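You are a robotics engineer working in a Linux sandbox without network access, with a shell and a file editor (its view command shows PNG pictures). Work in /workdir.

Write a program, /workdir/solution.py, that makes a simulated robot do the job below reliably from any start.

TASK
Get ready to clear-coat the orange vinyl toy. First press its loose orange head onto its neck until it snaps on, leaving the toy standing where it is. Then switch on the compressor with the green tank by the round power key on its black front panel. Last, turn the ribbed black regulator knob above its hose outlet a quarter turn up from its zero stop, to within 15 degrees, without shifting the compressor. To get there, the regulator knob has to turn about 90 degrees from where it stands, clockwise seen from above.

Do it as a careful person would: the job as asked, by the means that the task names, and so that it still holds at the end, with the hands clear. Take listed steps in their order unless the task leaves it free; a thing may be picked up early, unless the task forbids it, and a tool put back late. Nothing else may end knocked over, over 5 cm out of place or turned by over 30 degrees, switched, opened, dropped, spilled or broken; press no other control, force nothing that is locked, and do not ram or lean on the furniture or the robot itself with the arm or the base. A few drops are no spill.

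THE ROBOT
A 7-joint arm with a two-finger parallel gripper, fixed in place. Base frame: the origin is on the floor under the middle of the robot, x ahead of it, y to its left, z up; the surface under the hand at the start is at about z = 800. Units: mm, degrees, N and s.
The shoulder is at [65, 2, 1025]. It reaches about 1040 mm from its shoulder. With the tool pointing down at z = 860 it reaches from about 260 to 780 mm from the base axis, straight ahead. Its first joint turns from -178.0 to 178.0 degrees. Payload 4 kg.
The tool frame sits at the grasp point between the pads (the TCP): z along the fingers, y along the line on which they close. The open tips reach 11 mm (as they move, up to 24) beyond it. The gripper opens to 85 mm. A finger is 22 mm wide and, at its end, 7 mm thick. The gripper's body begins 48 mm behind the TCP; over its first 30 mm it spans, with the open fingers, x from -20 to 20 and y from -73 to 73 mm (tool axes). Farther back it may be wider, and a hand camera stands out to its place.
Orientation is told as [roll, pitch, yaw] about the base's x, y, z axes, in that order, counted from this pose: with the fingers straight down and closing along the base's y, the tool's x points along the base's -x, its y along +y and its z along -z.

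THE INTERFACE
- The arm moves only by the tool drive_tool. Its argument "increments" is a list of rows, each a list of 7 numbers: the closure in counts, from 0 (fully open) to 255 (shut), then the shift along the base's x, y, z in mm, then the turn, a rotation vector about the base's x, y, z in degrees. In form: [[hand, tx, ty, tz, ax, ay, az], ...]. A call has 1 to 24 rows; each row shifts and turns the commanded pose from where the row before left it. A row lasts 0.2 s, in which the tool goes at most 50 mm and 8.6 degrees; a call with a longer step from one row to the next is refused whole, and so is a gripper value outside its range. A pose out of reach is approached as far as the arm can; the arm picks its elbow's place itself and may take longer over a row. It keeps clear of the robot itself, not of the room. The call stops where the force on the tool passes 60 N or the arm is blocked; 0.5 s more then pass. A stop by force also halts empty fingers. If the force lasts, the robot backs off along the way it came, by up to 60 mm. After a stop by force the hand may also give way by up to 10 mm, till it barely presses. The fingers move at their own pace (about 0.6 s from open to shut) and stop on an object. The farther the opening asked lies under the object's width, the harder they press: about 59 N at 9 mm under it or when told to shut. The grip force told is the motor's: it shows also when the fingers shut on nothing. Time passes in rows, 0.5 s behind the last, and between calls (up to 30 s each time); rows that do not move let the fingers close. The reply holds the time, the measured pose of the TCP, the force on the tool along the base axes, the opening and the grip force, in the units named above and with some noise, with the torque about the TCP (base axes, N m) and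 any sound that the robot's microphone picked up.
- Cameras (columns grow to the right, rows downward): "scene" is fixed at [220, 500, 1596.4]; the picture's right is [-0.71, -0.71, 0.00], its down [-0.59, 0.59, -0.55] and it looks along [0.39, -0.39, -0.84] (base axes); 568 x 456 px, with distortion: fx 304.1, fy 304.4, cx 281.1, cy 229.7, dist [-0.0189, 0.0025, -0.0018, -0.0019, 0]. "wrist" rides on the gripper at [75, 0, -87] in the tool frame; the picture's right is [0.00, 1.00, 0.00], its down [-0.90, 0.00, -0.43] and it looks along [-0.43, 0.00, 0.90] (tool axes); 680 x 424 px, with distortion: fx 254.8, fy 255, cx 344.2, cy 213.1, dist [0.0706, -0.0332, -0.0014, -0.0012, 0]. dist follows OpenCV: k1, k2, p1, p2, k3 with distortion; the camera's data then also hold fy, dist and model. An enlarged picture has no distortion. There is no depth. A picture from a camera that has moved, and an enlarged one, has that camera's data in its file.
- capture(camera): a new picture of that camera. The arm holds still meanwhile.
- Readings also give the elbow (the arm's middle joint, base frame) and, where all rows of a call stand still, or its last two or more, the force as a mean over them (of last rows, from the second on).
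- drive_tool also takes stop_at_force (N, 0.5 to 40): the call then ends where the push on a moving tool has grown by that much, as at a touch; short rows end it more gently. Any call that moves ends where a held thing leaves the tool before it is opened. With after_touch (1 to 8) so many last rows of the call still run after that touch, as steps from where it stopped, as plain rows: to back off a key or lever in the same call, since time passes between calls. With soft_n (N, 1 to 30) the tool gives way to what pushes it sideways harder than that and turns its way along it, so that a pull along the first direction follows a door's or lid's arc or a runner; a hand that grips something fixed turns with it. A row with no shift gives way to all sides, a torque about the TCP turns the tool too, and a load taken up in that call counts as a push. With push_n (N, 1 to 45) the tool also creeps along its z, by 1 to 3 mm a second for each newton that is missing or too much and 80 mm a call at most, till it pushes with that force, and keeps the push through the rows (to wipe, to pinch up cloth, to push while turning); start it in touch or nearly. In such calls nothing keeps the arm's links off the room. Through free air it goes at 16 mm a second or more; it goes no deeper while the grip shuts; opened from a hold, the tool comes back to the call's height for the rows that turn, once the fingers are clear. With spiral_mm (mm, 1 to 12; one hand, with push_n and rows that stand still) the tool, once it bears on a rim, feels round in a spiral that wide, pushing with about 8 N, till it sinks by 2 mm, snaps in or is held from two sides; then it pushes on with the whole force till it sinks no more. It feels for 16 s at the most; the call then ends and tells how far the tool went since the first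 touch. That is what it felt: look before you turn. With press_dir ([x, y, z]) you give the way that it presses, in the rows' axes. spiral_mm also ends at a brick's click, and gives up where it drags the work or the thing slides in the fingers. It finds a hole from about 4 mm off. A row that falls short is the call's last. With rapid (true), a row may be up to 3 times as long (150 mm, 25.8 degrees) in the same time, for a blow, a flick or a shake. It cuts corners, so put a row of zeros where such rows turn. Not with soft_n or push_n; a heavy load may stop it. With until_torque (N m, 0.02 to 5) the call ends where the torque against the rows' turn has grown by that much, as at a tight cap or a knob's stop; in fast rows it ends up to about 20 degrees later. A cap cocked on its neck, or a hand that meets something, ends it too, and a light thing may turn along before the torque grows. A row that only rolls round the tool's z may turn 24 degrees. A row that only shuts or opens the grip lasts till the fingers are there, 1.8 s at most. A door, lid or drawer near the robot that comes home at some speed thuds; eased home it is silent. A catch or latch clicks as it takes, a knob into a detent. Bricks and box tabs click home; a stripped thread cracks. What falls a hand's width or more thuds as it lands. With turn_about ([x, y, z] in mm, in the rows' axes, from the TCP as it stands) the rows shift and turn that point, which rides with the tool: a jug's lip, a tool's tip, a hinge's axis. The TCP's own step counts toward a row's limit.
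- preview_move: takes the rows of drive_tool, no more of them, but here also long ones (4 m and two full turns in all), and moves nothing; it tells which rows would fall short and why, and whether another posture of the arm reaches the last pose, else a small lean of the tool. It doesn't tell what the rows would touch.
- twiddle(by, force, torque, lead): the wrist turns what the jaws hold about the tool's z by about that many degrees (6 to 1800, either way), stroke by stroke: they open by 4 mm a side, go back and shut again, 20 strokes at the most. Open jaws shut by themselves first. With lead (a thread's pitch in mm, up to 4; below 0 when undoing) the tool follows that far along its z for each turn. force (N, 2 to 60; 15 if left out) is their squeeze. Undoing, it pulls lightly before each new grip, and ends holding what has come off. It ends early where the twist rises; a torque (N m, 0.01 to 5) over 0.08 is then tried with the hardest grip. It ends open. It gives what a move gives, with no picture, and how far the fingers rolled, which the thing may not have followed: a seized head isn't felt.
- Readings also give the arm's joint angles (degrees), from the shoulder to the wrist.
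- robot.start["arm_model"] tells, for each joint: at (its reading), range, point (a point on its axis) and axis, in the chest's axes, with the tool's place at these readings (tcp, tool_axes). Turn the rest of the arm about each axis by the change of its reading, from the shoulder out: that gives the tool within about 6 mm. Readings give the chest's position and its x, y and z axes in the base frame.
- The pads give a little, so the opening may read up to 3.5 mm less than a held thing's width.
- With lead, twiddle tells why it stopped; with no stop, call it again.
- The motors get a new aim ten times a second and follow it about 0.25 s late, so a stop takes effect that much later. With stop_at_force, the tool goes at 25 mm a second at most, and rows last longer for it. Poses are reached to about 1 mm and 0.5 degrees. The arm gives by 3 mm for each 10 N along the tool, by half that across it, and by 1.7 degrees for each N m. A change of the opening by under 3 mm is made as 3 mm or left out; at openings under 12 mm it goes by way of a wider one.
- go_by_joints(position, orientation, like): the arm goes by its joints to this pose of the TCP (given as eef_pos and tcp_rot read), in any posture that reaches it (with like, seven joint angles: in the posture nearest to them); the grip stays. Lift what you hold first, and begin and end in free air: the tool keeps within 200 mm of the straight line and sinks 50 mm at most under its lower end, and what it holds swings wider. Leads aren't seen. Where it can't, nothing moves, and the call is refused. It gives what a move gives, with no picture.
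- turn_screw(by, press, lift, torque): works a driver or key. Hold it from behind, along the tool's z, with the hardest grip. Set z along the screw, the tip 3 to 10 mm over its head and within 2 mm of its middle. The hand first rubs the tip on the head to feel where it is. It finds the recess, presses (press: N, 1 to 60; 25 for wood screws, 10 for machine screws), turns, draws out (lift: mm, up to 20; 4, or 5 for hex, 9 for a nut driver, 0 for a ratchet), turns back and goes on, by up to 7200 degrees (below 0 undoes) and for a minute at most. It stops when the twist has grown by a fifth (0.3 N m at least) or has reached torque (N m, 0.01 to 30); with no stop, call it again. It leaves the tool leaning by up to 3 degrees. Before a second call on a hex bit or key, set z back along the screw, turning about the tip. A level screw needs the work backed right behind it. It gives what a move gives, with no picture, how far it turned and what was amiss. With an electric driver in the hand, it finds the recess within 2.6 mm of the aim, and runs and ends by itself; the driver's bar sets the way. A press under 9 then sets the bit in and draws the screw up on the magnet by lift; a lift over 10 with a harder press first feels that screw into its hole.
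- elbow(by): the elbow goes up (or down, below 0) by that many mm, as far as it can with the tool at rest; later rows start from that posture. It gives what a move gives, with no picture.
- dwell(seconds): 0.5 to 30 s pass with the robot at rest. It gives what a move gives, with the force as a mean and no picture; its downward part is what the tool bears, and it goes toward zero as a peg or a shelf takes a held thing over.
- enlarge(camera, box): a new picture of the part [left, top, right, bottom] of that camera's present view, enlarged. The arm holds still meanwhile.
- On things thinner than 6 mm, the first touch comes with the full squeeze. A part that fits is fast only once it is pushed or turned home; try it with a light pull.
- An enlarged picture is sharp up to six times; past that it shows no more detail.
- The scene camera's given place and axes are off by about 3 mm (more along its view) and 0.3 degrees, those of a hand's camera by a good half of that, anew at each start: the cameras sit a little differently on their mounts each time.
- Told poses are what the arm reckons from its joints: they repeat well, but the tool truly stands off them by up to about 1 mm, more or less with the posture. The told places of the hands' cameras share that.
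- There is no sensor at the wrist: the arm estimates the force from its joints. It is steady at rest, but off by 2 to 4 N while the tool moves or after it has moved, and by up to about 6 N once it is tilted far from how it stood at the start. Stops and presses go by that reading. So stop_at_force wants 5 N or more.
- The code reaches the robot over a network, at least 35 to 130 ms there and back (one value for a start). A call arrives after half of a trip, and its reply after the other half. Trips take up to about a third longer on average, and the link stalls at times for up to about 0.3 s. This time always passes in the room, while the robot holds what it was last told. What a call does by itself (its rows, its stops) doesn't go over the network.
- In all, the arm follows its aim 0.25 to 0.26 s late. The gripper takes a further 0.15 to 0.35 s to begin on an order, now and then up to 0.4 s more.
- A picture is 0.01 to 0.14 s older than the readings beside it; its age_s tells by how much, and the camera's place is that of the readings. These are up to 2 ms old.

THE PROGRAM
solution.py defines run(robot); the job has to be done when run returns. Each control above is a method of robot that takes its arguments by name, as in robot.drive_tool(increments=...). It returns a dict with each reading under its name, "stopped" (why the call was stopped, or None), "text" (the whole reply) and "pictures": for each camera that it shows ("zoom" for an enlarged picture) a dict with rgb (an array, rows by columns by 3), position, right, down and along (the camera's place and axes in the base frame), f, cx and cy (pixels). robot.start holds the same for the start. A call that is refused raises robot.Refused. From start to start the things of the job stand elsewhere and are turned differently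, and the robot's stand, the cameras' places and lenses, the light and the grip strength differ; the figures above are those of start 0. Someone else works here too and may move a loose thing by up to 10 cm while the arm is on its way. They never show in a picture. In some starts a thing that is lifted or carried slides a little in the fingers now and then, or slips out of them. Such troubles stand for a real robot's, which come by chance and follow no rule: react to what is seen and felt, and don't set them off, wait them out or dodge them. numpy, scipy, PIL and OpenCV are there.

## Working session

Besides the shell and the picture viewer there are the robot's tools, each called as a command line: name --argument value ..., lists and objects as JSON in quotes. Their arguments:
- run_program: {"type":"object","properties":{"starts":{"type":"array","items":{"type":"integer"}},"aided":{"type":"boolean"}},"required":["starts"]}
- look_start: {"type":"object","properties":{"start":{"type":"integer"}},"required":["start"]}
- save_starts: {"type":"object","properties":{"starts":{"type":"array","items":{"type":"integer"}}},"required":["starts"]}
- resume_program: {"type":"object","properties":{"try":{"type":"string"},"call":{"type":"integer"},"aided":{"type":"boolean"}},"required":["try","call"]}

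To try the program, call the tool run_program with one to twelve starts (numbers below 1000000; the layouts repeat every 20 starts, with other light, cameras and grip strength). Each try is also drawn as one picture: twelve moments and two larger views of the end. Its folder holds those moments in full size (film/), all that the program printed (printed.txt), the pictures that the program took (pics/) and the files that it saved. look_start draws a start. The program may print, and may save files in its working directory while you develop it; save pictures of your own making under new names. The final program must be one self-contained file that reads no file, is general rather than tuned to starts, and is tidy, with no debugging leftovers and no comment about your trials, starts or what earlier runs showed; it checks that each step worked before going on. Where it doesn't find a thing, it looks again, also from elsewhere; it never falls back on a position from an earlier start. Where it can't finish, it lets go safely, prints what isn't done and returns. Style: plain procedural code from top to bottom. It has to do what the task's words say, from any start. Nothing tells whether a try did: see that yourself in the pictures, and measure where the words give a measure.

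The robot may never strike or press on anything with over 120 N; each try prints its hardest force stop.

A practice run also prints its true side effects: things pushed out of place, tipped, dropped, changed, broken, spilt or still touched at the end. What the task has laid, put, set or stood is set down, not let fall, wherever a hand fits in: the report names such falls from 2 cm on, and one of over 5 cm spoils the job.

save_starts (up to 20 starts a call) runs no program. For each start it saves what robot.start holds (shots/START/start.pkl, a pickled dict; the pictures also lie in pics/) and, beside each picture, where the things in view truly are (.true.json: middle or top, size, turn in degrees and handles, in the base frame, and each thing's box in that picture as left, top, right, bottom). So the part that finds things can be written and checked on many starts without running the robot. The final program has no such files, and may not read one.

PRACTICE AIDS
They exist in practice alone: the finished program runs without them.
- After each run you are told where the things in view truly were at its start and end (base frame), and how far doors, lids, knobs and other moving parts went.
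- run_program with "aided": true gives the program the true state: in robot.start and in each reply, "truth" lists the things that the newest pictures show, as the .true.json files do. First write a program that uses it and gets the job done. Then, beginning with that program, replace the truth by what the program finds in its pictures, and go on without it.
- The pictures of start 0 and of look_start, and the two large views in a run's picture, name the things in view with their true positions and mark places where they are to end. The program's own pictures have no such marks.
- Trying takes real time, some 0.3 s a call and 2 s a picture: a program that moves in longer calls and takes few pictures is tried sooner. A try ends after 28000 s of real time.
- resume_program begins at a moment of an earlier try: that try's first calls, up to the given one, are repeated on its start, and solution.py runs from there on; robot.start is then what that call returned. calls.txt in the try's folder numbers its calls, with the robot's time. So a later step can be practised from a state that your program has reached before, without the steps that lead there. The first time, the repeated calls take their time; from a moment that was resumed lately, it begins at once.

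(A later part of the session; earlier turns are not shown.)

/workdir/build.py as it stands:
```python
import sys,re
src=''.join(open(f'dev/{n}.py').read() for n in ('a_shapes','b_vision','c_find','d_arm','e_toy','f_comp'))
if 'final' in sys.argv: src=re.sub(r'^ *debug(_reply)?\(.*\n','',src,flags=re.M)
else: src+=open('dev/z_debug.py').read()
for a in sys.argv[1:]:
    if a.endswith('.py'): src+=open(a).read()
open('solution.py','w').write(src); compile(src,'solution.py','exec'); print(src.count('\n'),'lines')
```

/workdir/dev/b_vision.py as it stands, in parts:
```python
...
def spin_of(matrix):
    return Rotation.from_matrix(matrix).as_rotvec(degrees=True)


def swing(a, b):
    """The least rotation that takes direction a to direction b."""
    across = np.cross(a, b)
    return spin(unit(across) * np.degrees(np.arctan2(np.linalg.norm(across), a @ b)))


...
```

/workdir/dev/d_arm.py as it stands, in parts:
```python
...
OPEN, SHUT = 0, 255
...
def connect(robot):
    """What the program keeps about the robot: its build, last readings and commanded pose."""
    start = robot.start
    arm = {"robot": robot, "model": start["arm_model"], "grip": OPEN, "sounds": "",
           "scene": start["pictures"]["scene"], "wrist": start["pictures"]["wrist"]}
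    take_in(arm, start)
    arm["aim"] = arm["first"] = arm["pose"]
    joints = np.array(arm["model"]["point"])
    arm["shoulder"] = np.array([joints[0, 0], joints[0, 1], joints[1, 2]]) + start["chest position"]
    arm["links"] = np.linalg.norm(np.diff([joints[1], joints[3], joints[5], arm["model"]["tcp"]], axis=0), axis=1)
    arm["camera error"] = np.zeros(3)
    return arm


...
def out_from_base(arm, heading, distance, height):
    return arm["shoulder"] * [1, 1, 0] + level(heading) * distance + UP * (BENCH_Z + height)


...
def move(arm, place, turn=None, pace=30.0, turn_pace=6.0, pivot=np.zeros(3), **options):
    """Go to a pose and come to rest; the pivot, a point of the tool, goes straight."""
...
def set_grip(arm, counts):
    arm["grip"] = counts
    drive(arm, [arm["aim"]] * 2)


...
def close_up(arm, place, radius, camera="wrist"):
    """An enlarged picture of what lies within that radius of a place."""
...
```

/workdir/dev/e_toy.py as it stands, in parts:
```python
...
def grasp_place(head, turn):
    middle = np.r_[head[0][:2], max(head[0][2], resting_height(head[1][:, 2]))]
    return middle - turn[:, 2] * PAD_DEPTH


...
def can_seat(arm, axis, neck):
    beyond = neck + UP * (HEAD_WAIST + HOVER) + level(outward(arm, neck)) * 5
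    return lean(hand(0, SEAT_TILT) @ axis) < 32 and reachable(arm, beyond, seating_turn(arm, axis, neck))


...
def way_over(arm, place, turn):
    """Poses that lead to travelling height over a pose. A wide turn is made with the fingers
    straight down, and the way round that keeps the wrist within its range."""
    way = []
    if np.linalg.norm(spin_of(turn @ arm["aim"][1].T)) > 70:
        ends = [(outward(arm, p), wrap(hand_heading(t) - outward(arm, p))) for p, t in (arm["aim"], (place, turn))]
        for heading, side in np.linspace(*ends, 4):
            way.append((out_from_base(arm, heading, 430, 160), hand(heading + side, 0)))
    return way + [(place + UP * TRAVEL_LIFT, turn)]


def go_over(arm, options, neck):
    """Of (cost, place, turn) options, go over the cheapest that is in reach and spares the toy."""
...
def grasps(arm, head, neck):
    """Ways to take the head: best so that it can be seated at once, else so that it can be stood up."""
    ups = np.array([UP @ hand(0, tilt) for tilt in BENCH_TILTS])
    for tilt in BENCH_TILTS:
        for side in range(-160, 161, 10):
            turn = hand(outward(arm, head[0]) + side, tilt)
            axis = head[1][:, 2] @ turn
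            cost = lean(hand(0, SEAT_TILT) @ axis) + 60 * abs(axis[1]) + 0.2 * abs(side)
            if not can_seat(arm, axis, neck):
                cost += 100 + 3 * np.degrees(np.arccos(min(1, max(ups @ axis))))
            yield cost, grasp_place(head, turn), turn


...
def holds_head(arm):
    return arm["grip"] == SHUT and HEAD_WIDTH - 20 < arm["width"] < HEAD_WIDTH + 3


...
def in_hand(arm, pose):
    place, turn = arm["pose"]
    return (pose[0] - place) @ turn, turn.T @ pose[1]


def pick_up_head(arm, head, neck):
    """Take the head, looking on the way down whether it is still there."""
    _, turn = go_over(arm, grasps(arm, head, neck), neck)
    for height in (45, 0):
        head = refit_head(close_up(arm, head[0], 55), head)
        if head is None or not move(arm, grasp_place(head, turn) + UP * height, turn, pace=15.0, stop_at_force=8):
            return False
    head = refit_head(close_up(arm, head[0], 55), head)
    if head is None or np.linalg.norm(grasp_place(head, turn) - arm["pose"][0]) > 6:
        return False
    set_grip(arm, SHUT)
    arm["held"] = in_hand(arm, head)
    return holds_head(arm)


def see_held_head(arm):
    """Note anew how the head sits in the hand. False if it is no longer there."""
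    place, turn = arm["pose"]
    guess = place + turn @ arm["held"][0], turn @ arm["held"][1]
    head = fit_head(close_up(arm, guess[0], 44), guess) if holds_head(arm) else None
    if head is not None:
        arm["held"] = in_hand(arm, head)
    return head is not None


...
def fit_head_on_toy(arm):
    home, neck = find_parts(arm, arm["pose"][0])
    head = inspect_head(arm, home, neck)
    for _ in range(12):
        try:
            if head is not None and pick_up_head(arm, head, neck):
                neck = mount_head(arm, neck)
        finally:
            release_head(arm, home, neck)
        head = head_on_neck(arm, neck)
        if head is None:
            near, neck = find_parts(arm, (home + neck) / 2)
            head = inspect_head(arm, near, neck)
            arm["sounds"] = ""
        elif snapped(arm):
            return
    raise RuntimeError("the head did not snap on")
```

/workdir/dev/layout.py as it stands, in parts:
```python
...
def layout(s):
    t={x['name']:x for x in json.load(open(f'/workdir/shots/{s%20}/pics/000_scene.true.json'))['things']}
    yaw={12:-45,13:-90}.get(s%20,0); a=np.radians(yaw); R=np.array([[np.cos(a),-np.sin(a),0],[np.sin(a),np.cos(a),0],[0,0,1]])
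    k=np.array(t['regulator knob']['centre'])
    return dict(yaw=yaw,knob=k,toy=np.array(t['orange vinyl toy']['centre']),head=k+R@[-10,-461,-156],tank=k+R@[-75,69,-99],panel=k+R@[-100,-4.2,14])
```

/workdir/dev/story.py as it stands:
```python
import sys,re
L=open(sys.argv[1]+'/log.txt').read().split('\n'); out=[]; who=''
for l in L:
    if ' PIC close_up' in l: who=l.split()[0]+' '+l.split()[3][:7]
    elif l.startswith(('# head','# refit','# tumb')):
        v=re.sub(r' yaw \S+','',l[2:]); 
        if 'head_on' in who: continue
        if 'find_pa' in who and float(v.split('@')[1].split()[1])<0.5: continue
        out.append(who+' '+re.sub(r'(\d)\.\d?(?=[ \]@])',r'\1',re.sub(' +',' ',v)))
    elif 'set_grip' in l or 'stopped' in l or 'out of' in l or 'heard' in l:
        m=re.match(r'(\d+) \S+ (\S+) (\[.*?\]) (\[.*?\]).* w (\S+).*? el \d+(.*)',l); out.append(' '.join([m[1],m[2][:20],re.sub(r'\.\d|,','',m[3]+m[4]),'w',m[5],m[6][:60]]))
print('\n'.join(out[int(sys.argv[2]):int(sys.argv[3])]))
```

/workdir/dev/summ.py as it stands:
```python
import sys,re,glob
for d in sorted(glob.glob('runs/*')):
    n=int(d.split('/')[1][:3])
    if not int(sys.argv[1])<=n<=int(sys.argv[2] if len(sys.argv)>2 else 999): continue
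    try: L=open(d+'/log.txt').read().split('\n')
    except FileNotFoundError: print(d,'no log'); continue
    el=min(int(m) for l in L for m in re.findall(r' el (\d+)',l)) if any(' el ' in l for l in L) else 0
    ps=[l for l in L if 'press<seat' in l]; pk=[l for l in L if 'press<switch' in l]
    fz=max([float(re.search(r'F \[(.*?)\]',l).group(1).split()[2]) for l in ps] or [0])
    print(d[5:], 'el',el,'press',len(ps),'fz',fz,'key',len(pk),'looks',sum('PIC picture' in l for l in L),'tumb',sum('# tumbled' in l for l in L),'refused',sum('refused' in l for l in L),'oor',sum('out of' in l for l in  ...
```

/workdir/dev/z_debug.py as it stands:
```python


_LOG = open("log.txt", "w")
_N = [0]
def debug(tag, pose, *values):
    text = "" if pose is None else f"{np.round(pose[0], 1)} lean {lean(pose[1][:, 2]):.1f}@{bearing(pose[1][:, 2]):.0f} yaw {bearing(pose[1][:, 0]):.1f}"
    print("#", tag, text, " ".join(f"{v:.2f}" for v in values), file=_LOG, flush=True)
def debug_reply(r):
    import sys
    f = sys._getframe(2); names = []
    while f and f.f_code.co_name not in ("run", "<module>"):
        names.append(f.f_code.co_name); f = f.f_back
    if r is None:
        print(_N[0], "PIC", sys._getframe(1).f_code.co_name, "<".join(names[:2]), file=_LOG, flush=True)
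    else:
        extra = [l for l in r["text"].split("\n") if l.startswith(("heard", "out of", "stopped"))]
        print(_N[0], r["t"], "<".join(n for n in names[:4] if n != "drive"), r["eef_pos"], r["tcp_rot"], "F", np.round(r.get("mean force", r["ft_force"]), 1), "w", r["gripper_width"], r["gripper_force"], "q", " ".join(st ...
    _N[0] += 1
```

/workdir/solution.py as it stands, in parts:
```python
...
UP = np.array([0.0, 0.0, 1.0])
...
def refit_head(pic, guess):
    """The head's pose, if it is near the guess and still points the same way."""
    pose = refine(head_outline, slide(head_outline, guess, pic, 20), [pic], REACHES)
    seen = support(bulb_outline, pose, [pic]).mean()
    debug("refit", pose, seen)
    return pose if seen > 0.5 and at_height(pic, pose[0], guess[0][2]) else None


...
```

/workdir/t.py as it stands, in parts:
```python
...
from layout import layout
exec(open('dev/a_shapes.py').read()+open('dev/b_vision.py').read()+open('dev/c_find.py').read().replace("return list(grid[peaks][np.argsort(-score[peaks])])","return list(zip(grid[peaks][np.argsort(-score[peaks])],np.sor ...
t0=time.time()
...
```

run_program --starts '[201,202,203,206,207,208,210,212,213,214,215,216]'

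```text
start 201: the program ran to its end; ended at 137 s after 88 calls; force stops 0; side effects: none; picture: runs/021_start201/film.png
truly, at the start (base frame, mm): orange vinyl toy middle [624.0, 95.0, 831.0], turned -11.0 degrees; compressor power key middle [369.0, 586.0, 965.0], slid to -0.0 (shut 0.0, open 2.0); regulator knob middle [500.0, 591.0, 984.0], turned to 0.0 degrees (shut 0.0, open 280.0)
truly, at the end (base frame, mm): orange vinyl toy middle [623.0, 94.0, 831.0], turned -11.0 degrees; compressor power key middle [369.0, 586.0, 965.0], slid to -0.0 (shut 0.0, open 2.0); regulator knob middle [500.0, 591.0, 984.0], turned to 89.8 degrees (shut 0.0, open 280.0); whole airbrush middle [450.0, 414.0, 877.0], turned 0.0 degrees; drain lever middle [442.0, 578.0, 850.0], turned to -0.0 degrees (shut 0.0, open 90.0); compressor middle [425.0, 641.0, 952.0], turned 0.0 degrees; airbrush stand middle [440.0, 425.0, 846.0], turned 0.0 degrees; air hose middle [452.0, 395.0, 813.0]; blue paint bottle cap middle [705.0, 565.0, 865.0], turned 0.0 degrees; blue paint bottle middle [705.0, 565.0, 834.0], turned 0.0 degrees; mixer pad middle [675.0, 680.0, 868.0], slid to -0.0 (shut 0.0, open 3.0); red paint bottle cap middle [755.0, 595.0, 865.0], turned 0.0 degrees; paint mixer middle [675.0, 680.0, 830.0], turned 0.0 degrees; red paint bottle middle [755.0, 595.0, 834.0], turned 0.0 degrees; compressor cord middle [338.0, 756.0, 866.0]; green paint jar cap middle [814.0, 547.0, 872.0], turned 75.0 degrees
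truly, parts that move: compressor power key slides from 0 (shut) to 2 (open) mm: -0 at the start, -0 to 0.4 on the way, -0 at the end; regulator knob turns from 0 (shut) to 280 (open) degrees: 0 at the start, 0 to 89.8 on the way, 89.8 at the end; spray trigger slides from 0 (shut) to 3 (open) mm: -0 at the start, -0 to -0 on the way, -0 at the end; drain lever turns from 0 (shut) to 90 (open) degrees: -0 at the start, -0 to -0 on the way, -0 at the end; mixer pad slides from 0 (shut) to 3 (open) mm: -0 at the start, -0 to -0 on the way, -0 at the end
Done: the head is on, the compressor runs and the regulator is a quarter turn up.

start 202: the program ran to its end; ended at 131 s after 87 calls; force stops 0; side effects: none; picture: runs/021_start202/film.png
truly, at the start (base frame, mm): orange vinyl toy middle [670.0, 64.0, 831.0], turned 142.0 degrees; compressor power key middle [369.0, 586.0, 965.0], slid to -0.0 (shut 0.0, open 2.0); regulator knob middle [500.0, 591.0, 984.0], turned to 0.0 degrees (shut 0.0, open 280.0); spray trigger middle [450.0, 425.0, 897.0], slid to -0.0 (shut 0.0, open 3.0); orange toy head middle [490.0, 130.0, 828.0], turned 0.0 degrees
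truly, at the end (base frame, mm): orange vinyl toy middle [668.0, 63.0, 831.0], turned 142.0 degrees; compressor power key middle [369.0, 586.0, 965.0], slid to -0.0 (shut 0.0, open 2.0); regulator knob middle [500.0, 591.0, 984.0], turned to 91.1 degrees (shut 0.0, open 280.0); whole airbrush middle [450.0, 414.0, 877.0], turned 0.0 degrees; drain lever middle [442.0, 578.0, 850.0], turned to -0.0 degrees (shut 0.0, open 90.0); compressor middle [425.0, 641.0, 952.0], turned 0.0 degrees; airbrush stand middle [440.0, 425.0, 846.0], turned 0.0 degrees; air hose middle [452.0, 395.0, 813.0]; blue paint bottle cap middle [705.0, 565.0, 865.0], turned 0.0 degrees; blue paint bottle middle [705.0, 565.0, 834.0], turned 0.0 degrees; mixer pad middle [675.0, 680.0, 868.0], slid to -0.0 (shut 0.0, open 3.0); red paint bottle cap middle [755.0, 595.0, 865.0], turned 0.0 degrees; paint mixer middle [675.0, 680.0, 830.0], turned 0.0 degrees; compressor cord middle [338.0, 756.0, 866.0]; red paint bottle middle [755.0, 595.0, 834.0], turned 0.0 degrees; green paint jar cap middle [814.0, 547.0, 872.0], turned 75.0 degrees
truly, parts that move: compressor power key slides from 0 (shut) to 2 (open) mm: -0 at the start, -0 to 0.5 on the way, -0 at the end; regulator knob turns from 0 (shut) to 280 (open) degrees: 0 at the start, 0 to 91.1 on the way, 91.1 at the end; spray trigger slides from 0 (shut) to 3 (open) mm: -0 at the start, -0 to -0 on the way, -0 at the end; drain lever turns from 0 (shut) to 90 (open) degrees: -0 at the start, -0 to -0 on the way, -0 at the end; mixer pad slides from 0 (shut) to 3 (open) mm: -0 at the start, -0 to -0 on the way, -0 at the end
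Done: the head is on, the compressor runs and the regulator is a quarter turn up.

start 203: the program ran to its end; ended at 136 s after 93 calls; force stops 0; side effects: none; picture: runs/021_start203/film.png
truly, at the start (base frame, mm): orange vinyl toy middle [633.0, 23.0, 831.0], turned 65.0 degrees; regulator knob middle [500.0, 541.0, 984.0], turned to 0.0 degrees (shut 0.0, open 280.0); yellow paint bottle middle [361.0, 676.0, 1314.0], turned 0.0 degrees; orange paint bottle middle [416.0, 676.0, 1314.0], turned 0.0 degrees
truly, at the end (base frame, mm): orange vinyl toy middle [632.0, 23.0, 831.0], turned 64.0 degrees; compressor power key middle [369.0, 536.0, 965.0], slid to -0.0 (shut 0.0, open 2.0); regulator knob middle [500.0, 541.0, 984.0], turned to 90.1 degrees (shut 0.0, open 280.0); whole airbrush middle [450.0, 364.0, 877.0], turned 0.0 degrees; drain lever middle [442.0, 528.0, 850.0], turned to -0.0 degrees (shut 0.0, open 90.0); compressor middle [425.0, 591.0, 952.0], turned 0.0 degrees; airbrush stand middle [440.0, 375.0, 846.0], turned 0.0 degrees; air hose middle [452.0, 345.0, 813.0]; blue paint bottle cap middle [705.0, 515.0, 865.0], turned 0.0 degrees; blue paint bottle middle [705.0, 515.0, 834.0], turned 0.0 degrees; mixer pad middle [675.0, 630.0, 868.0], slid to -0.0 (shut 0.0, open 3.0); red paint bottle cap middle [755.0, 545.0, 865.0], turned 0.0 degrees; violet paint bottle middle [471.0, 676.0, 1314.0], turned 0.0 degrees; white paint bottle middle [526.0, 676.0, 1314.0], turned 0.0 degrees; orange paint bottle middle [416.0, 676.0, 1314.0], turned 0.0 degrees; paint mixer middle [675.0, 630.0, 830.0], turned 0.0 degrees
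truly, parts that move: regulator knob turns from 0 (shut) to 280 (open) degrees: 0 at the start, 0 to 90.1 on the way, 90.1 at the end; compressor power key slides from 0 (shut) to 2 (open) mm: -0 at the start, -0 to 0.9 on the way, -0 at the end; spray trigger slides from 0 (shut) to 3 (open) mm: -0 at the start, -0 to -0 on the way, -0 at the end; drain lever turns from 0 (shut) to 90 (open) degrees: -0 at the start, -0 to -0 on the way, -0 at the end; mixer pad slides from 0 (shut) to 3 (open) mm: -0 at the start, -0 to -0 on the way, -0 at the end
Done: the head is on, the compressor runs and the regulator is a quarter turn up.

start 206: the program ran to its end; ended at 226 s after 141 calls; force stops 0; side effects: none; picture: runs/021_start206/film.png
truly, at the start (base frame, mm): orange vinyl toy middle [704.0, 179.0, 831.0], turned 170.0 degrees; compressor power key middle [369.0, 636.0, 965.0], slid to -0.0 (shut 0.0, open 2.0); regulator knob middle [500.0, 641.0, 984.0], turned to 0.0 degrees (shut 0.0, open 280.0)
truly, at the end (base frame, mm): orange vinyl toy middle [702.0, 178.0, 831.0], turned 170.0 degrees; compressor power key middle [369.0, 636.0, 965.0], slid to -0.0 (shut 0.0, open 2.0); regulator knob middle [500.0, 641.0, 984.0], turned to 91.4 degrees (shut 0.0, open 280.0); whole airbrush middle [450.0, 464.0, 877.0], turned 0.0 degrees; drain lever middle [442.0, 628.0, 850.0], turned to -0.0 degrees (shut 0.0, open 90.0); compressor middle [425.0, 691.0, 952.0], turned 0.0 degrees; airbrush stand middle [440.0, 475.0, 846.0], turned 0.0 degrees; air hose middle [452.0, 445.0, 813.0]; blue paint bottle cap middle [705.0, 615.0, 865.0], turned 0.0 degrees; blue paint bottle middle [705.0, 615.0, 834.0], turned 0.0 degrees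; mixer pad middle [675.0, 730.0, 868.0], slid to -0.0 (shut 0.0, open 3.0); red paint bottle cap middle [755.0, 645.0, 865.0], turned 0.0 degrees; paint mixer middle [675.0, 730.0, 830.0], turned 0.0 degrees; compressor cord middle [338.0, 806.0, 866.0]; red paint bottle middle [755.0, 645.0, 834.0], turned 0.0 degrees; green paint jar cap middle [814.0, 597.0, 872.0], turned 75.0 degrees
truly, parts that move: compressor power key slides from 0 (shut) to 2 (open) mm: -0 at the start, -0 to 0.9 on the way, -0 at the end; regulator knob turns from 0 (shut) to 280 (open) degrees: 0 at the start, 0 to 91.4 on the way, 91.4 at the end; drain lever turns from 0 (shut) to 90 (open) degrees: -0 at the start, -0 to -0 on the way, -0 at the end; spray trigger slides from 0 (shut) to 3 (open) mm: -0 at the start, -0 to -0 on the way, -0 at the end; mixer pad slides from 0 (shut) to 3 (open) mm: -0 at the start, -0 to -0 on the way, -0 at the end
Done: the head is on, the compressor runs and the regulator is a quarter turn up.

start 207: the program ran to its end; ended at 127 s after 82 calls; force stops 0; side effects: none; picture: runs/021_start207/film.png
truly, at the start (base frame, mm): orange vinyl toy middle [612.0, 188.0, 831.0], turned -87.0 degrees; compressor power key middle [419.0, 586.0, 965.0], slid to -0.0 (shut 0.0, open 2.0); regulator knob middle [550.0, 591.0, 984.0], turned to 0.0 degrees (shut 0.0, open 280.0)
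truly, at the end (base frame, mm): orange vinyl toy middle [611.0, 188.0, 831.0], turned -87.0 degrees; compressor power key middle [419.0, 586.0, 965.0], slid to -0.0 (shut 0.0, open 2.0); regulator knob middle [550.0, 591.0, 984.0], turned to 91.0 degrees (shut 0.0, open 280.0); whole airbrush middle [500.0, 414.0, 877.0], turned 0.0 degrees; drain lever middle [492.0, 578.0, 850.0], turned to -0.0 degrees (shut 0.0, open 90.0); compressor middle [475.0, 641.0, 952.0], turned 0.0 degrees; airbrush stand middle [490.0, 425.0, 846.0], turned 0.0 degrees; air hose middle [502.0, 395.0, 813.0]; blue paint bottle cap middle [755.0, 565.0, 865.0], turned 0.0 degrees; orange toy head middle [611.0, 188.0, 890.0], turned 4.0 degrees; blue paint bottle middle [755.0, 565.0, 834.0], turned 0.0 degrees; mixer pad middle [725.0, 680.0, 868.0], slid to -0.0 (shut 0.0, open 3.0); red paint bottle cap middle [805.0, 595.0, 865.0], turned 0.0 degrees; violet paint bottle middle [518.0, 726.0, 1314.0], turned 0.0 degrees; white paint bottle middle [573.0, 726.0, 1314.0], turned 0.0 degrees; orange paint bottle middle [463.0, 726.0, 1314.0], turned 0.0 degrees
truly, parts that move: compressor power key slides from 0 (shut) to 2 (open) mm: -0 at the start, -0 to 1.1 on the way, -0 at the end; regulator knob turns from 0 (shut) to 280 (open) degrees: 0 at the start, 0 to 91 on the way, 91 at the end; spray trigger slides from 0 (shut) to 3 (open) mm: -0 at the start, -0 to -0 on the way, -0 at the end; drain lever turns from 0 (shut) to 90 (open) degrees: -0 at the start, -0 to -0 on the way, -0 at the end; mixer pad slides from 0 (shut) to 3 (open) mm: -0 at the start, -0 to -0 on the way, -0 at the end
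Done: the head is on, the compressor runs and the regulator is a quarter turn up.

start 208: the program ran to its end; ended at 129 s after 79 calls; force stops 0; side effects: none; picture: runs/021_start208/film.png
truly, at the start (base frame, mm): orange vinyl toy middle [694.0, 65.0, 831.0], turned -74.0 degrees; compressor power key middle [419.0, 586.0, 965.0], slid to -0.0 (shut 0.0, open 2.0); regulator knob middle [550.0, 591.0, 984.0], turned to 0.0 degrees (shut 0.0, open 280.0); orange toy head middle [540.0, 130.0, 828.0], turned 0.0 degrees; spray trigger middle [500.0, 425.0, 897.0], slid to -0.0 (shut 0.0, open 3.0); whole airbrush middle [500.0, 414.0, 877.0], turned 0.0 degrees
truly, at the end (base frame, mm): orange vinyl toy middle [693.0, 65.0, 831.0], turned -74.0 degrees; compressor power key middle [419.0, 586.0, 965.0], slid to -0.0 (shut 0.0, open 2.0); regulator knob middle [550.0, 591.0, 984.0], turned to 90.9 degrees (shut 0.0, open 280.0); whole airbrush middle [500.0, 414.0, 877.0], turned 0.0 degrees; drain lever middle [492.0, 578.0, 850.0], turned to -0.0 degrees (shut 0.0, open 90.0); compressor middle [475.0, 641.0, 952.0], turned 0.0 degrees; airbrush stand middle [490.0, 425.0, 846.0], turned 0.0 degrees; air hose middle [502.0, 395.0, 813.0]; blue paint bottle cap middle [755.0, 565.0, 865.0], turned 0.0 degrees; blue paint bottle middle [755.0, 565.0, 834.0], turned 0.0 degrees; mixer pad middle [725.0, 680.0, 868.0], slid to -0.0 (shut 0.0, open 3.0); red paint bottle cap middle [805.0, 595.0, 865.0], turned 0.0 degrees; yellow paint bottle middle [584.0, 726.0, 1314.0], turned 0.0 degrees; orange paint bottle middle [639.0, 726.0, 1314.0], turned 0.0 degrees; paint mixer middle [725.0, 680.0, 830.0], turned 0.0 degrees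; red paint bottle middle [805.0, 595.0, 834.0], turned 0.0 degrees
truly, parts that move: compressor power key slides from 0 (shut) to 2 (open) mm: -0 at the start, -0 to 1.1 on the way, -0 at the end; regulator knob turns from 0 (shut) to 280 (open) degrees: 0 at the start, 0 to 90.9 on the way, 90.9 at the end; spray trigger slides from 0 (shut) to 3 (open) mm: -0 at the start, -0 to -0 on the way, -0 at the end; drain lever turns from 0 (shut) to 90 (open) degrees: -0 at the start, -0 to -0 on the way, -0 at the end; mixer pad slides from 0 (shut) to 3 (open) mm: -0 at the start, -0 to -0 on the way, -0 at the end
Done: the head is on, the compressor runs and the regulator is a quarter turn up.

start 210: the program ran to its end; ended at 122 s after 79 calls; force stops 0; side effects: none; picture: runs/021_start210/film.png
truly, at the start (base frame, mm): orange vinyl toy middle [704.0, 167.0, 831.0], turned -159.0 degrees; compressor power key middle [369.0, 536.0, 965.0], slid to -0.0 (shut 0.0, open 2.0); regulator knob middle [500.0, 541.0, 984.0], turned to 0.0 degrees (shut 0.0, open 280.0); spray trigger middle [450.0, 375.0, 897.0], slid to -0.0 (shut 0.0, open 3.0); whole airbrush middle [450.0, 364.0, 877.0], turned 0.0 degrees; air hose middle [452.0, 345.0, 813.0]; airbrush stand middle [440.0, 375.0, 846.0], turned 0.0 degrees; orange paint bottle middle [485.0, 676.0, 1314.0], turned 0.0 degrees; orange toy head middle [490.0, 80.0, 828.0], turned 0.0 degrees
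truly, at the end (base frame, mm): orange vinyl toy middle [703.0, 167.0, 831.0], turned -159.0 degrees; compressor power key middle [369.0, 536.0, 965.0], slid to -0.0 (shut 0.0, open 2.0); regulator knob middle [500.0, 541.0, 984.0], turned to 91.0 degrees (shut 0.0, open 280.0); whole airbrush middle [450.0, 364.0, 877.0], turned 0.0 degrees; drain lever middle [442.0, 528.0, 850.0], turned to -0.0 degrees (shut 0.0, open 90.0); compressor middle [425.0, 591.0, 952.0], turned 0.0 degrees; airbrush stand middle [440.0, 375.0, 846.0], turned 0.0 degrees; air hose middle [452.0, 345.0, 813.0]; blue paint bottle cap middle [705.0, 515.0, 865.0], turned 0.0 degrees; blue paint bottle middle [705.0, 515.0, 834.0], turned 0.0 degrees; mixer pad middle [675.0, 630.0, 868.0], slid to -0.0 (shut 0.0, open 3.0); orange paint bottle middle [485.0, 676.0, 1314.0], turned 0.0 degrees; red paint bottle cap middle [755.0, 545.0, 865.0], turned 0.0 degrees; yellow paint bottle middle [430.0, 676.0, 1314.0], turned 0.0 degrees; violet paint bottle middle [540.0, 676.0, 1314.0], turned 0.0 degrees; orange toy head middle [703.0, 167.0, 890.0], turned 3.0 degrees
truly, parts that move: compressor power key slides from 0 (shut) to 2 (open) mm: -0 at the start, -0 to 0.7 on the way, -0 at the end; regulator knob turns from 0 (shut) to 280 (open) degrees: 0 at the start, 0 to 91 on the way, 91 at the end; spray trigger slides from 0 (shut) to 3 (open) mm: -0 at the start, -0 to -0 on the way, -0 at the end; drain lever turns from 0 (shut) to 90 (open) degrees: -0 at the start, -0 to -0 on the way, -0 at the end; mixer pad slides from 0 (shut) to 3 (open) mm: -0 at the start, -0 to -0 on the way, -0 at the end
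Done: the head is on, the compressor runs and the regulator is a quarter turn up.

start 212: the program ran to its end; ended at 399 s after 248 calls; force stops 0; side effects: none; picture: runs/021_start212/film.png
truly, at the start (base frame, mm): orange vinyl toy middle [678.0, -420.0, 831.0], turned 112.0 degrees; compressor power key middle [711.0, 189.0, 965.0], slid to -0.0 (shut 0.0, open 2.0); regulator knob middle [807.0, 100.0, 984.0], turned to 0.0 degrees (shut 0.0, open 280.0); whole airbrush middle [647.0, 11.0, 877.0], turned -45.0 degrees
truly, at the end (base frame, mm): orange vinyl toy middle [677.0, -419.0, 831.0], turned 112.0 degrees; compressor power key middle [710.0, 189.0, 965.0], slid to -0.0 (shut 0.0, open 2.0); regulator knob middle [807.0, 100.0, 984.0], turned to 91.4 degrees (shut 0.0, open 280.0); whole airbrush middle [647.0, 11.0, 877.0], turned -45.0 degrees; drain lever middle [757.0, 132.0, 850.0], turned to -0.0 degrees (shut 0.0, open 90.0); compressor middle [789.0, 188.0, 952.0], turned -45.0 degrees; airbrush stand middle [647.0, 25.0, 846.0], turned -45.0 degrees; air hose middle [635.0, -5.0, 813.0]; blue paint bottle cap middle [933.0, -63.0, 865.0], turned -45.0 degrees; violet paint bottle middle [870.0, 164.0, 1314.0], turned -45.0 degrees; orange paint bottle middle [831.0, 203.0, 1314.0], turned -45.0 degrees; white paint bottle middle [909.0, 125.0, 1314.0], turned -45.0 degrees; yellow paint bottle middle [793.0, 241.0, 1314.0], turned -45.0 degrees; blue paint bottle middle [933.0, -63.0, 834.0], turned -45.0 degrees; mixer pad middle [993.0, 39.0, 868.0], slid to -0.0 (shut 0.0, open 3.0); violet paint bottle cap middle [870.0, 164.0, 1345.0], turned -45.0 degrees
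truly, parts that move: compressor power key slides from 0 (shut) to 2 (open) mm: -0 at the start, -0 to 1.5 on the way, -0 at the end; regulator knob turns from 0 (shut) to 280 (open) degrees: 0 at the start, 0 to 91.4 on the way, 91.4 at the end; spray trigger slides from 0 (shut) to 3 (open) mm: -0 at the start, -0 to -0 on the way, -0 at the end; drain lever turns from 0 (shut) to 90 (open) degrees: -0 at the start, -0 to -0 on the way, -0 at the end; mixer pad slides from 0 (shut) to 3 (open) mm: -0 at the start, -0 to -0 on the way, -0 at the end
Done: the head is on, the compressor runs and the regulator is a quarter turn up.

start 213: the program ran to its end; ended at 125 s after 81 calls; force stops 0; side effects: none; picture: runs/021_start213/film.png
truly, at the start (base frame, mm): orange vinyl toy middle [70.0, -796.0, 831.0], turned -48.0 degrees; compressor power key middle [586.0, -369.0, 965.0], slid to -0.0 (shut 0.0, open 2.0); regulator knob middle [591.0, -500.0, 984.0], turned to 0.0 degrees (shut 0.0, open 280.0); spray trigger middle [425.0, -450.0, 897.0], slid to -0.0 (shut 0.0, open 3.0); whole airbrush middle [414.0, -450.0, 877.0], turned -90.0 degrees
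truly, at the end (base frame, mm): orange vinyl toy middle [70.0, -794.0, 831.0], turned -48.0 degrees; compressor power key middle [586.0, -369.0, 965.0], slid to -0.0 (shut 0.0, open 2.0); regulator knob middle [591.0, -500.0, 984.0], turned to 89.7 degrees (shut 0.0, open 280.0); whole airbrush middle [414.0, -450.0, 877.0], turned -90.0 degrees; drain lever middle [578.0, -442.0, 850.0], turned to -0.0 degrees (shut 0.0, open 90.0); compressor middle [641.0, -425.0, 952.0], turned -90.0 degrees; airbrush stand middle [425.0, -440.0, 846.0], turned -90.0 degrees; air hose middle [395.0, -453.0, 813.0]; blue paint bottle cap middle [565.0, -705.0, 865.0], turned -90.0 degrees; blue paint bottle middle [565.0, -705.0, 834.0], turned -90.0 degrees; white paint bottle middle [682.0, -555.0, 1314.0], turned -90.0 degrees; mixer pad middle [680.0, -675.0, 868.0], slid to -0.0 (shut 0.0, open 3.0); red paint bottle cap middle [595.0, -755.0, 865.0], turned -90.0 degrees; paint mixer middle [680.0, -675.0, 830.0], turned -90.0 degrees; red paint bottle middle [595.0, -755.0, 834.0], turned -90.0 degrees; primer tin middle [702.0, -660.0, 1313.0], turned -90.0 degrees
truly, parts that move: compressor power key slides from 0 (shut) to 2 (open) mm: -0 at the start, -0 to 1 on the way, -0 at the end; regulator knob turns from 0 (shut) to 280 (open) degrees: 0 at the start, 0 to 89.7 on the way, 89.7 at the end; spray trigger slides from 0 (shut) to 3 (open) mm: -0 at the start, -0 to -0 on the way, -0 at the end; drain lever turns from 0 (shut) to 90 (open) degrees: -0 at the start, -0 to -0 on the way, -0 at the end; mixer pad slides from 0 (shut) to 3 (open) mm: -0 at the start, -0 to -0 on the way, -0 at the end
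Done: the head is on, the compressor runs and the regulator is a quarter turn up.

start 214: the program ran to its end; ended at 139 s after 88 calls; force stops 0; side effects: none; picture: runs/021_start214/film.png
truly, at the start (base frame, mm): orange vinyl toy middle [838.0, 188.0, 831.0], turned -8.0 degrees; regulator knob middle [550.0, 591.0, 984.0], turned to 0.0 degrees (shut 0.0, open 280.0)
truly, at the end (base frame, mm): orange vinyl toy middle [836.0, 189.0, 831.0], turned -8.0 degrees; compressor power key middle [419.0, 586.0, 965.0], slid to -0.0 (shut 0.0, open 2.0); regulator knob middle [550.0, 591.0, 984.0], turned to 90.7 degrees (shut 0.0, open 280.0); whole airbrush middle [500.0, 414.0, 877.0], turned 0.0 degrees; drain lever middle [492.0, 578.0, 850.0], turned to -0.0 degrees (shut 0.0, open 90.0); compressor middle [475.0, 641.0, 952.0], turned 0.0 degrees; airbrush stand middle [490.0, 425.0, 846.0], turned 0.0 degrees; air hose middle [502.0, 395.0, 813.0]; blue paint bottle cap middle [755.0, 565.0, 865.0], turned 0.0 degrees; blue paint bottle middle [755.0, 565.0, 834.0], turned 0.0 degrees; mixer pad middle [725.0, 680.0, 868.0], slid to -0.0 (shut 0.0, open 3.0); yellow paint bottle middle [562.0, 726.0, 1314.0], turned 0.0 degrees; red paint bottle cap middle [805.0, 595.0, 865.0], turned 0.0 degrees; orange paint bottle middle [617.0, 726.0, 1314.0], turned 0.0 degrees; paint mixer middle [725.0, 680.0, 830.0], turned 0.0 degrees; red paint bottle middle [805.0, 595.0, 834.0], turned 0.0 degrees
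truly, parts that move: regulator knob turns from 0 (shut) to 280 (open) degrees: 0 at the start, 0 to 90.7 on the way, 90.7 at the end; compressor power key slides from 0 (shut) to 2 (open) mm: -0 at the start, -0 to 0.6 on the way, -0 at the end; spray trigger slides from 0 (shut) to 3 (open) mm: -0 at the start, -0 to -0 on the way, -0 at the end; drain lever turns from 0 (shut) to 90 (open) degrees: -0 at the start, -0 to -0 on the way, -0 at the end; mixer pad slides from 0 (shut) to 3 (open) mm: -0 at the start, -0 to -0 on the way, -0 at the end
Done: the head is on, the compressor runs and the regulator is a quarter turn up.

start 215: the program ran to its end; ended at 134 s after 92 calls; force stops 0; side effects: none; picture: runs/021_start215/film.png
truly, at the start (base frame, mm): orange vinyl toy middle [569.0, 84.0, 831.0], turned -102.0 degrees; regulator knob middle [500.0, 641.0, 984.0], turned to 0.0 degrees (shut 0.0, open 280.0)
truly, at the end (base frame, mm): orange vinyl toy middle [569.0, 84.0, 831.0], turned -106.0 degrees; compressor power key middle [369.0, 636.0, 965.0], slid to -0.0 (shut 0.0, open 2.0); regulator knob middle [500.0, 641.0, 984.0], turned to 91.6 degrees (shut 0.0, open 280.0); whole airbrush middle [450.0, 464.0, 877.0], turned 0.0 degrees; drain lever middle [442.0, 628.0, 850.0], turned to -0.0 degrees (shut 0.0, open 90.0); compressor middle [425.0, 691.0, 952.0], turned 0.0 degrees; airbrush stand middle [440.0, 475.0, 846.0], turned 0.0 degrees; air hose middle [452.0, 445.0, 813.0]; blue paint bottle cap middle [705.0, 615.0, 865.0], turned 0.0 degrees; blue paint bottle middle [705.0, 615.0, 834.0], turned 0.0 degrees; mixer pad middle [675.0, 730.0, 868.0], slid to -0.0 (shut 0.0, open 3.0); yellow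 paint bottle middle [475.0, 776.0, 1314.0], turned 0.0 degrees; red paint bottle cap middle [755.0, 645.0, 865.0], turned 0.0 degrees; orange paint bottle middle [530.0, 776.0, 1314.0], turned 0.0 degrees; violet paint bottle middle [585.0, 776.0, 1314.0], turned 0.0 degrees; paint mixer middle [675.0, 730.0, 830.0], turned 0.0 degrees
truly, parts that move: regulator knob turns from 0 (shut) to 280 (open) degrees: 0 at the start, 0 to 91.6 on the way, 91.6 at the end; compressor power key slides from 0 (shut) to 2 (open) mm: -0 at the start, -0 to 1.2 on the way, -0 at the end; spray trigger slides from 0 (shut) to 3 (open) mm: -0 at the start, -0 to -0 on the way, -0 at the end; drain lever turns from 0 (shut) to 90 (open) degrees: -0 at the start, -0 to -0 on the way, -0 at the end; mixer pad slides from 0 (shut) to 3 (open) mm: -0 at the start, -0 to -0 on the way, -0 at the end
Done: the head is on, the compressor runs and the regulator is a quarter turn up.

start 216: the program ran to its end; ended at 122 s after 78 calls; force stops 0; side effects: none; picture: runs/021_start216/film.png
truly, at the start (base frame, mm): orange vinyl toy middle [727.0, 150.0, 831.0], turned -12.0 degrees; compressor power key middle [369.0, 536.0, 965.0], slid to -0.0 (shut 0.0, open 2.0); regulator knob middle [500.0, 541.0, 984.0], turned to 0.0 degrees (shut 0.0, open 280.0); orange toy head middle [490.0, 80.0, 828.0], turned 0.0 degrees; spray trigger middle [450.0, 375.0, 897.0], slid to -0.0 (shut 0.0, open 3.0)
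truly, at the end (base frame, mm): orange vinyl toy middle [724.0, 149.0, 831.0], turned -11.0 degrees; compressor power key middle [369.0, 536.0, 965.0], slid to -0.0 (shut 0.0, open 2.0); regulator knob middle [500.0, 541.0, 984.0], turned to 90.6 degrees (shut 0.0, open 280.0); whole airbrush middle [450.0, 364.0, 877.0], turned 0.0 degrees; drain lever middle [442.0, 528.0, 850.0], turned to -0.0 degrees (shut 0.0, open 90.0); compressor middle [425.0, 591.0, 952.0], turned 0.0 degrees; airbrush stand middle [440.0, 375.0, 846.0], turned 0.0 degrees; air hose middle [452.0, 345.0, 813.0]; blue paint bottle cap middle [705.0, 515.0, 865.0], turned 0.0 degrees; violet paint bottle middle [500.0, 637.0, 1314.0], turned 0.0 degrees; orange paint bottle middle [445.0, 637.0, 1314.0], turned 0.0 degrees; blue paint bottle middle [705.0, 515.0, 834.0], turned 0.0 degrees; white paint bottle middle [555.0, 637.0, 1314.0], turned 0.0 degrees; yellow paint bottle middle [390.0, 637.0, 1314.0], turned 0.0 degrees; mixer pad middle [675.0, 630.0, 868.0], slid to -0.0 (shut 0.0, open 3.0); red paint bottle cap middle [755.0, 545.0, 865.0], turned 0.0 degrees
truly, parts that move: compressor power key slides from 0 (shut) to 2 (open) mm: -0 at the start, -0 to 1.3 on the way, -0 at the end; regulator knob turns from 0 (shut) to 280 (open) degrees: 0 at the start, 0 to 90.6 on the way, 90.6 at the end; spray trigger slides from 0 (shut) to 3 (open) mm: -0 at the start, -0 to -0 on the way, -0 at the end; drain lever turns from 0 (shut) to 90 (open) degrees: -0 at the start, -0 to -0 on the way, -0 at the end; mixer pad slides from 0 (shut) to 3 (open) mm: -0 at the start, -0 to -0 on the way, -0 at the end
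Done: the head is on, the compressor runs and the regulator is a quarter turn up.
```

```bash
cd /workdir && python3 dev/summ.py 21
```

```text
021_start201 el 1075 press 7 fz 11.8 key 4 looks 3 tumb 6 refused 0 oor 0 stops 0 ptr [272, 242, 210, 181, 181] heard ['snap', 'click']
021_start202 el 1073 press 6 fz 9.4 key 3 looks 3 tumb 1 refused 0 oor 0 stops 0 ptr [271, 241, 210, 179, 180] heard ['snap', 'click']
021_start203 el 1277 press 7 fz 13.2 key 3 looks 4 tumb 4 refused 0 oor 0 stops 0 ptr [271, 242, 210, 180, 182] heard ['snap', 'click']
021_start206 el 1089 press 6 fz 12.9 key 4 looks 5 tumb 6 refused 0 oor 0 stops 1 ptr [270, 242, 209, 178, 180] heard ['snap', 'click']
021_start207 el 1070 press 6 fz 10.6 key 4 looks 2 tumb 1 refused 0 oor 0 stops 0 ptr [271, 242, 209, 179, 181] heard ['snap', 'click']
021_start208 el 1074 press 6 fz 11.5 key 3 looks 2 tumb 1 refused 0 oor 0 stops 0 ptr [270, 241, 210, 179, 180] heard ['snap', 'click']
021_start210 el 1278 press 6 fz 11.1 key 3 looks 3 tumb 1 refused 0 oor 0 stops 0 ptr [271, 241, 209, 179, 180] heard ['snap', 'click']
021_start212 el 1073 press 7 fz 15.4 key 4 looks 8 tumb 13 refused 5 oor 0 stops 3 ptr [225, 197, 166, 135, 134] heard ['thud', 'snap', 'click']
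021_start213 el 1236 press 6 fz 11.4 key 5 looks 3 tumb 1 refused 2 oor 0 stops 0 ptr [182, 152, 121, 90, 91] heard ['snap', 'click']
021_start214 el 1078 press 6 fz 11.9 key 4 looks 3 tumb 6 refused 0 oor 0 stops 0 ptr [271, 240, 209, 180, 179] heard ['snap', 'click']
021_start215 el 1065 press 6 fz 9.3 key 3 looks 4 tumb 6 refused 0 oor 0 stops 0 ptr [270, 242, 212, 178, 180] heard ['snap', 'click']
021_start216 el 1279 press 7 fz 15.1 key 3 looks 2 tumb 1 refused 0 oor 0 stops 0 ptr [271, 241, 210, 181, 180] heard ['snap', 'click']
```

```bash
cd /workdir && for s in 206 212; do echo == $s; python3 dev/story.py runs/021_start$s 0 200 | grep -v -E "refit|find_pa|turn_regu|see_hel" | awk '!/inspect head/ || /lean 0@/' | cut -c1-105; done; python3 - <<'E'
import glob,re,numpy as np
for d in sorted(glob.glob('/workdir/runs/021_*')):
    L=open(d+'/log.txt').read().split('\n')
    def F(k): return np.array([re.search(r'F \[(.*?)\]',l).group(1).split() for l in L if k in l and ' F [' in l],float)
    k,p=F('turn_regulator'),F('switch_on')
    print(d[-3:],'knob',np.linalg.norm(k-k[1],axis=1).max().round(1),'key',np.linalg.norm(p-p[0],axis=1).max().round(1),end=' | ')
E
```

```text
== 206
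9 inspect head [490 178 819] lean 0@-129 0.98 0.69
16 set_grip<pick_up_hea [489 177 824][-0 29 -157] w 58.4  
18 move<travel<carry_to [543 170 906][-0 29 -160] w 3.6  ['stopped in row 5: the held thing left the tool
19 set_grip<release_hea [543 170 906][-0 29 -160] w 84.8  
30 inspect tumbled [616 225 820] lean 129@29 0.95
34 inspect tumbled [616 225 821 ] lean 128@29 0.90
42 set_grip<pick_up_hea [616 224 828][0 -14 -168] w 58.0  
51 set_grip<release_hea [484 184 829][0 60 173] w 84.8  
62 inspect head [466 176 819] lean 0@-133 0.98 0.62
69 set_grip<pick_up_hea [465 176 824][0 30 -156] w 58.8  
80 press<seat_head<moun [702 177 886][0 30 -164] w 58.0  ['heard: snap']
82 set_grip<release_hea [701 177 886][0 30 -164] w 85.2  
106 press<switch_on [369 609 962][-0 69 -90] w 0.0  ['heard: click']
== 212
8 inspect head [ 474 -217 819] lean 0@132 0.97 0.86
15 set_grip<pick_up_hea [474 -216 824][-0 30 152] w 57.2  
17 move<travel<carry_to [511 -258 906][-0 29 150] w 4.0  ['stopped in row 5: the held thing left the tool
18 set_grip<release_hea [511 -258 906][-0 29 150] w 85.1  
34 inspect tumbled [ 301 -119 821] lean 37@152 0.90
38 inspect tumbled [ 301 -119 821] lean 37@152 0.97
55 set_grip<pick_up_hea [297 -119 830][-0 0 -46] w 58.7  
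61 move<travel<carry_to [594 -359 911][-9 35 150] w 0.0  ['stopped in row 5: the held thing left the tool
62 set_grip<release_hea [594 -360 911][-9 35 150] w 85.1  
74 inspect tumbled [ 652 -496 819] lean 130@179 0.98
78 inspect tumbled [ 652 -497 820] lean 129@179 0.98
90 set_grip<pick_up_hea [650 -499 828][-0 -44 20] w 58.1  
96 move<travel<<genexpr [442 -195 961][-0 0 107] w 45.1  ['heard: thud', 'stopped in row 8: the held thin
103 set_grip<release_hea [462 -218 915][-0 60 -163] w 85.1  
115 inspect tumbled [ 377 -174 823] lean 124@158 0.98
119 inspect tumbled [ 377 -174 821] lean 128@158 0.96
131 set_grip<pick_up_hea [375 -174 828][0 -45 21] w 48.0  
141 set_grip<release_hea [467 -209 825][-0 60 106] w 84.7  
152 inspect tumbled [ 467 -202 819] lean 37@-158 0.86
156 inspect tumbled [ 467 -202 821 ] lean 37@-158 0.86
164 set_grip<pick_up_hea [466 -202 829][0 60 -156] w 57.2  
177 press<seat_head<moun [680 -421 888][0 22 145] w 57.2  ['heard: snap']
179 set_grip<release_hea [680 -421 888][0 22 145] w 85.1  
202 press<switch_on [691 171 962][-0 70 -134] w 0.0  ['heard: click']
201 knob 4.6 key 4.2 | 202 knob 3.7 key 1.8 | 203 knob 3.9 key 3.1 | 206 knob 3.3 key 4.8 | 207 knob 3.7 key 2.7 | 208 knob 5.1 key 1.9 | 210 knob 3.4 key 3.8 | 212 knob 4.5 key 4.2 | 213 knob 3.8 key 3.7 | 214 knob 5.2 key 2.3 | 215 knob 5.2 key 1.3 | 216 knob 4.7 key 3.2 | 
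```

```bash
cd /workdir && python3 - <<'E'
p='dev/e_toy.py'; s=open(p).read()
s=s.replace("out_from_base(arm, heading, 430, 160)","out_from_base(arm, heading, 430, 125)")
s=s.replace('''            if not can_seat(arm, axis, neck):
                cost +=''','''            cost += 30 * sum(angle_between(turn, failed) < 25 for failed in arm["failed grasps"])
            if not can_seat(arm, axis, neck):
                cost +=''')
s=s.replace('np.linalg.norm(spin_of(turn @ arm["aim"][1].T)) > 70','angle_between(turn, arm["aim"][1]) > 70')
a=s.index('def pick_up_head'); b=s.index('def see_held_head')
s=s[:a]+'''def pick_up_head(arm, head, neck):
    """Take the head, looking on the way down whether it is still there."""
    _, turn = go_over(arm, grasps(arm, head, neck), neck)
    head = refit_head(close_up(arm, head[0], 55), head)
    for height in (45, 0):
        if head is not None and move(arm, grasp_place(head, turn) + UP * height, turn, pace=15.0, stop_at_force=8):
            head = refit_head(close_up(arm, head[0], 55), head)
        else:
            break
    if head is not None and np.linalg.norm(grasp_place(head, turn) - arm["pose"][0]) < 6:
        set_grip(arm, SHUT)
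        arm["held"] = in_hand(arm, head)
    arm["failed grasps"] = [] if holds_head(arm) else arm["failed grasps"] + [turn]
    return holds_head(arm)


'''+s[b:]
s=s.replace("for _ in range(12):","for _ in range(20):")
open(p,'w').write(s)
p='dev/d_arm.py'; s=open(p).read()
s=s.replace('''"grip": OPEN, "sounds": "",
''','''"grip": OPEN, "sounds": "",
           "held": None, "failed grasps": [], "camera error": np.zeros(3),
''').replace('''    arm["camera error"] = np.zeros(3)
''','')
open(p,'w').write(s)
p='dev/b_vision.py'; s=open(p).read()
s=s.replace('''def swing(a, b):''','''def angle_between(a, b):
    return np.linalg.norm(spin_of(a @ b.T))


def swing(a, b):''')
open(p,'w').write(s)
E
python3 build.py final; python3 - <<'E'
import ast,re,sys,glob,numpy as np
src=open('/workdir/solution.py').read(); t=ast.parse(src)
names=[n.name for n in t.body if isinstance(n,ast.FunctionDef)]+[x.id for n in t.body if isinstance(n,ast.Assign) for x in ast.walk(n.targets[0]) if isinstance(x,ast.Name)]+[a.asname or a.name for n in t.body if isinstance(n,(ast.Import,ast.ImportFrom)) for a in n.names]
print('unused',[n for n in names if len(re.findall(r'\b'+n+r'\b',src))<2],'debug' in src,'long',[(i+1,len(l)) for i,l in enumerate(src.split('\n')) if len(l)>118])
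sys.path.insert(0,'/workdir/dev'); from layout import layout
out=[]
for d in sorted(glob.glob('/workdir/runs/0*/log.txt')):
    m=re.search(r'set_grip<pick_up_head\S* \[(.*?)\]',open(d).read())
    if m:
        s=int(re.search(r'start(\d+)',d)[1]); L=layout(s); h=L['head'] if isinstance(L,dict) else L[3]
        out.append(int(np.linalg.norm((np.array(m[1].split(','),float)-h)[:2])))
print('first grasp vs layout head (mm):',out)
E
python3 build.py
```

```text
1125 lines
unused ['run', 'least_squares'] False long []
first grasp vs layout head (mm): [1, 0, 2, 0, 0, 1, 3, 2, 2, 2, 3, 1, 1, 1, 2, 2, 1, 4, 2, 2, 1, 2, 2, 2, 1, 2, 1, 0, 1, 1, 0, 3, 3, 2, 2, 2, 1, 2, 0, 3, 1, 2]
1155 lines
```

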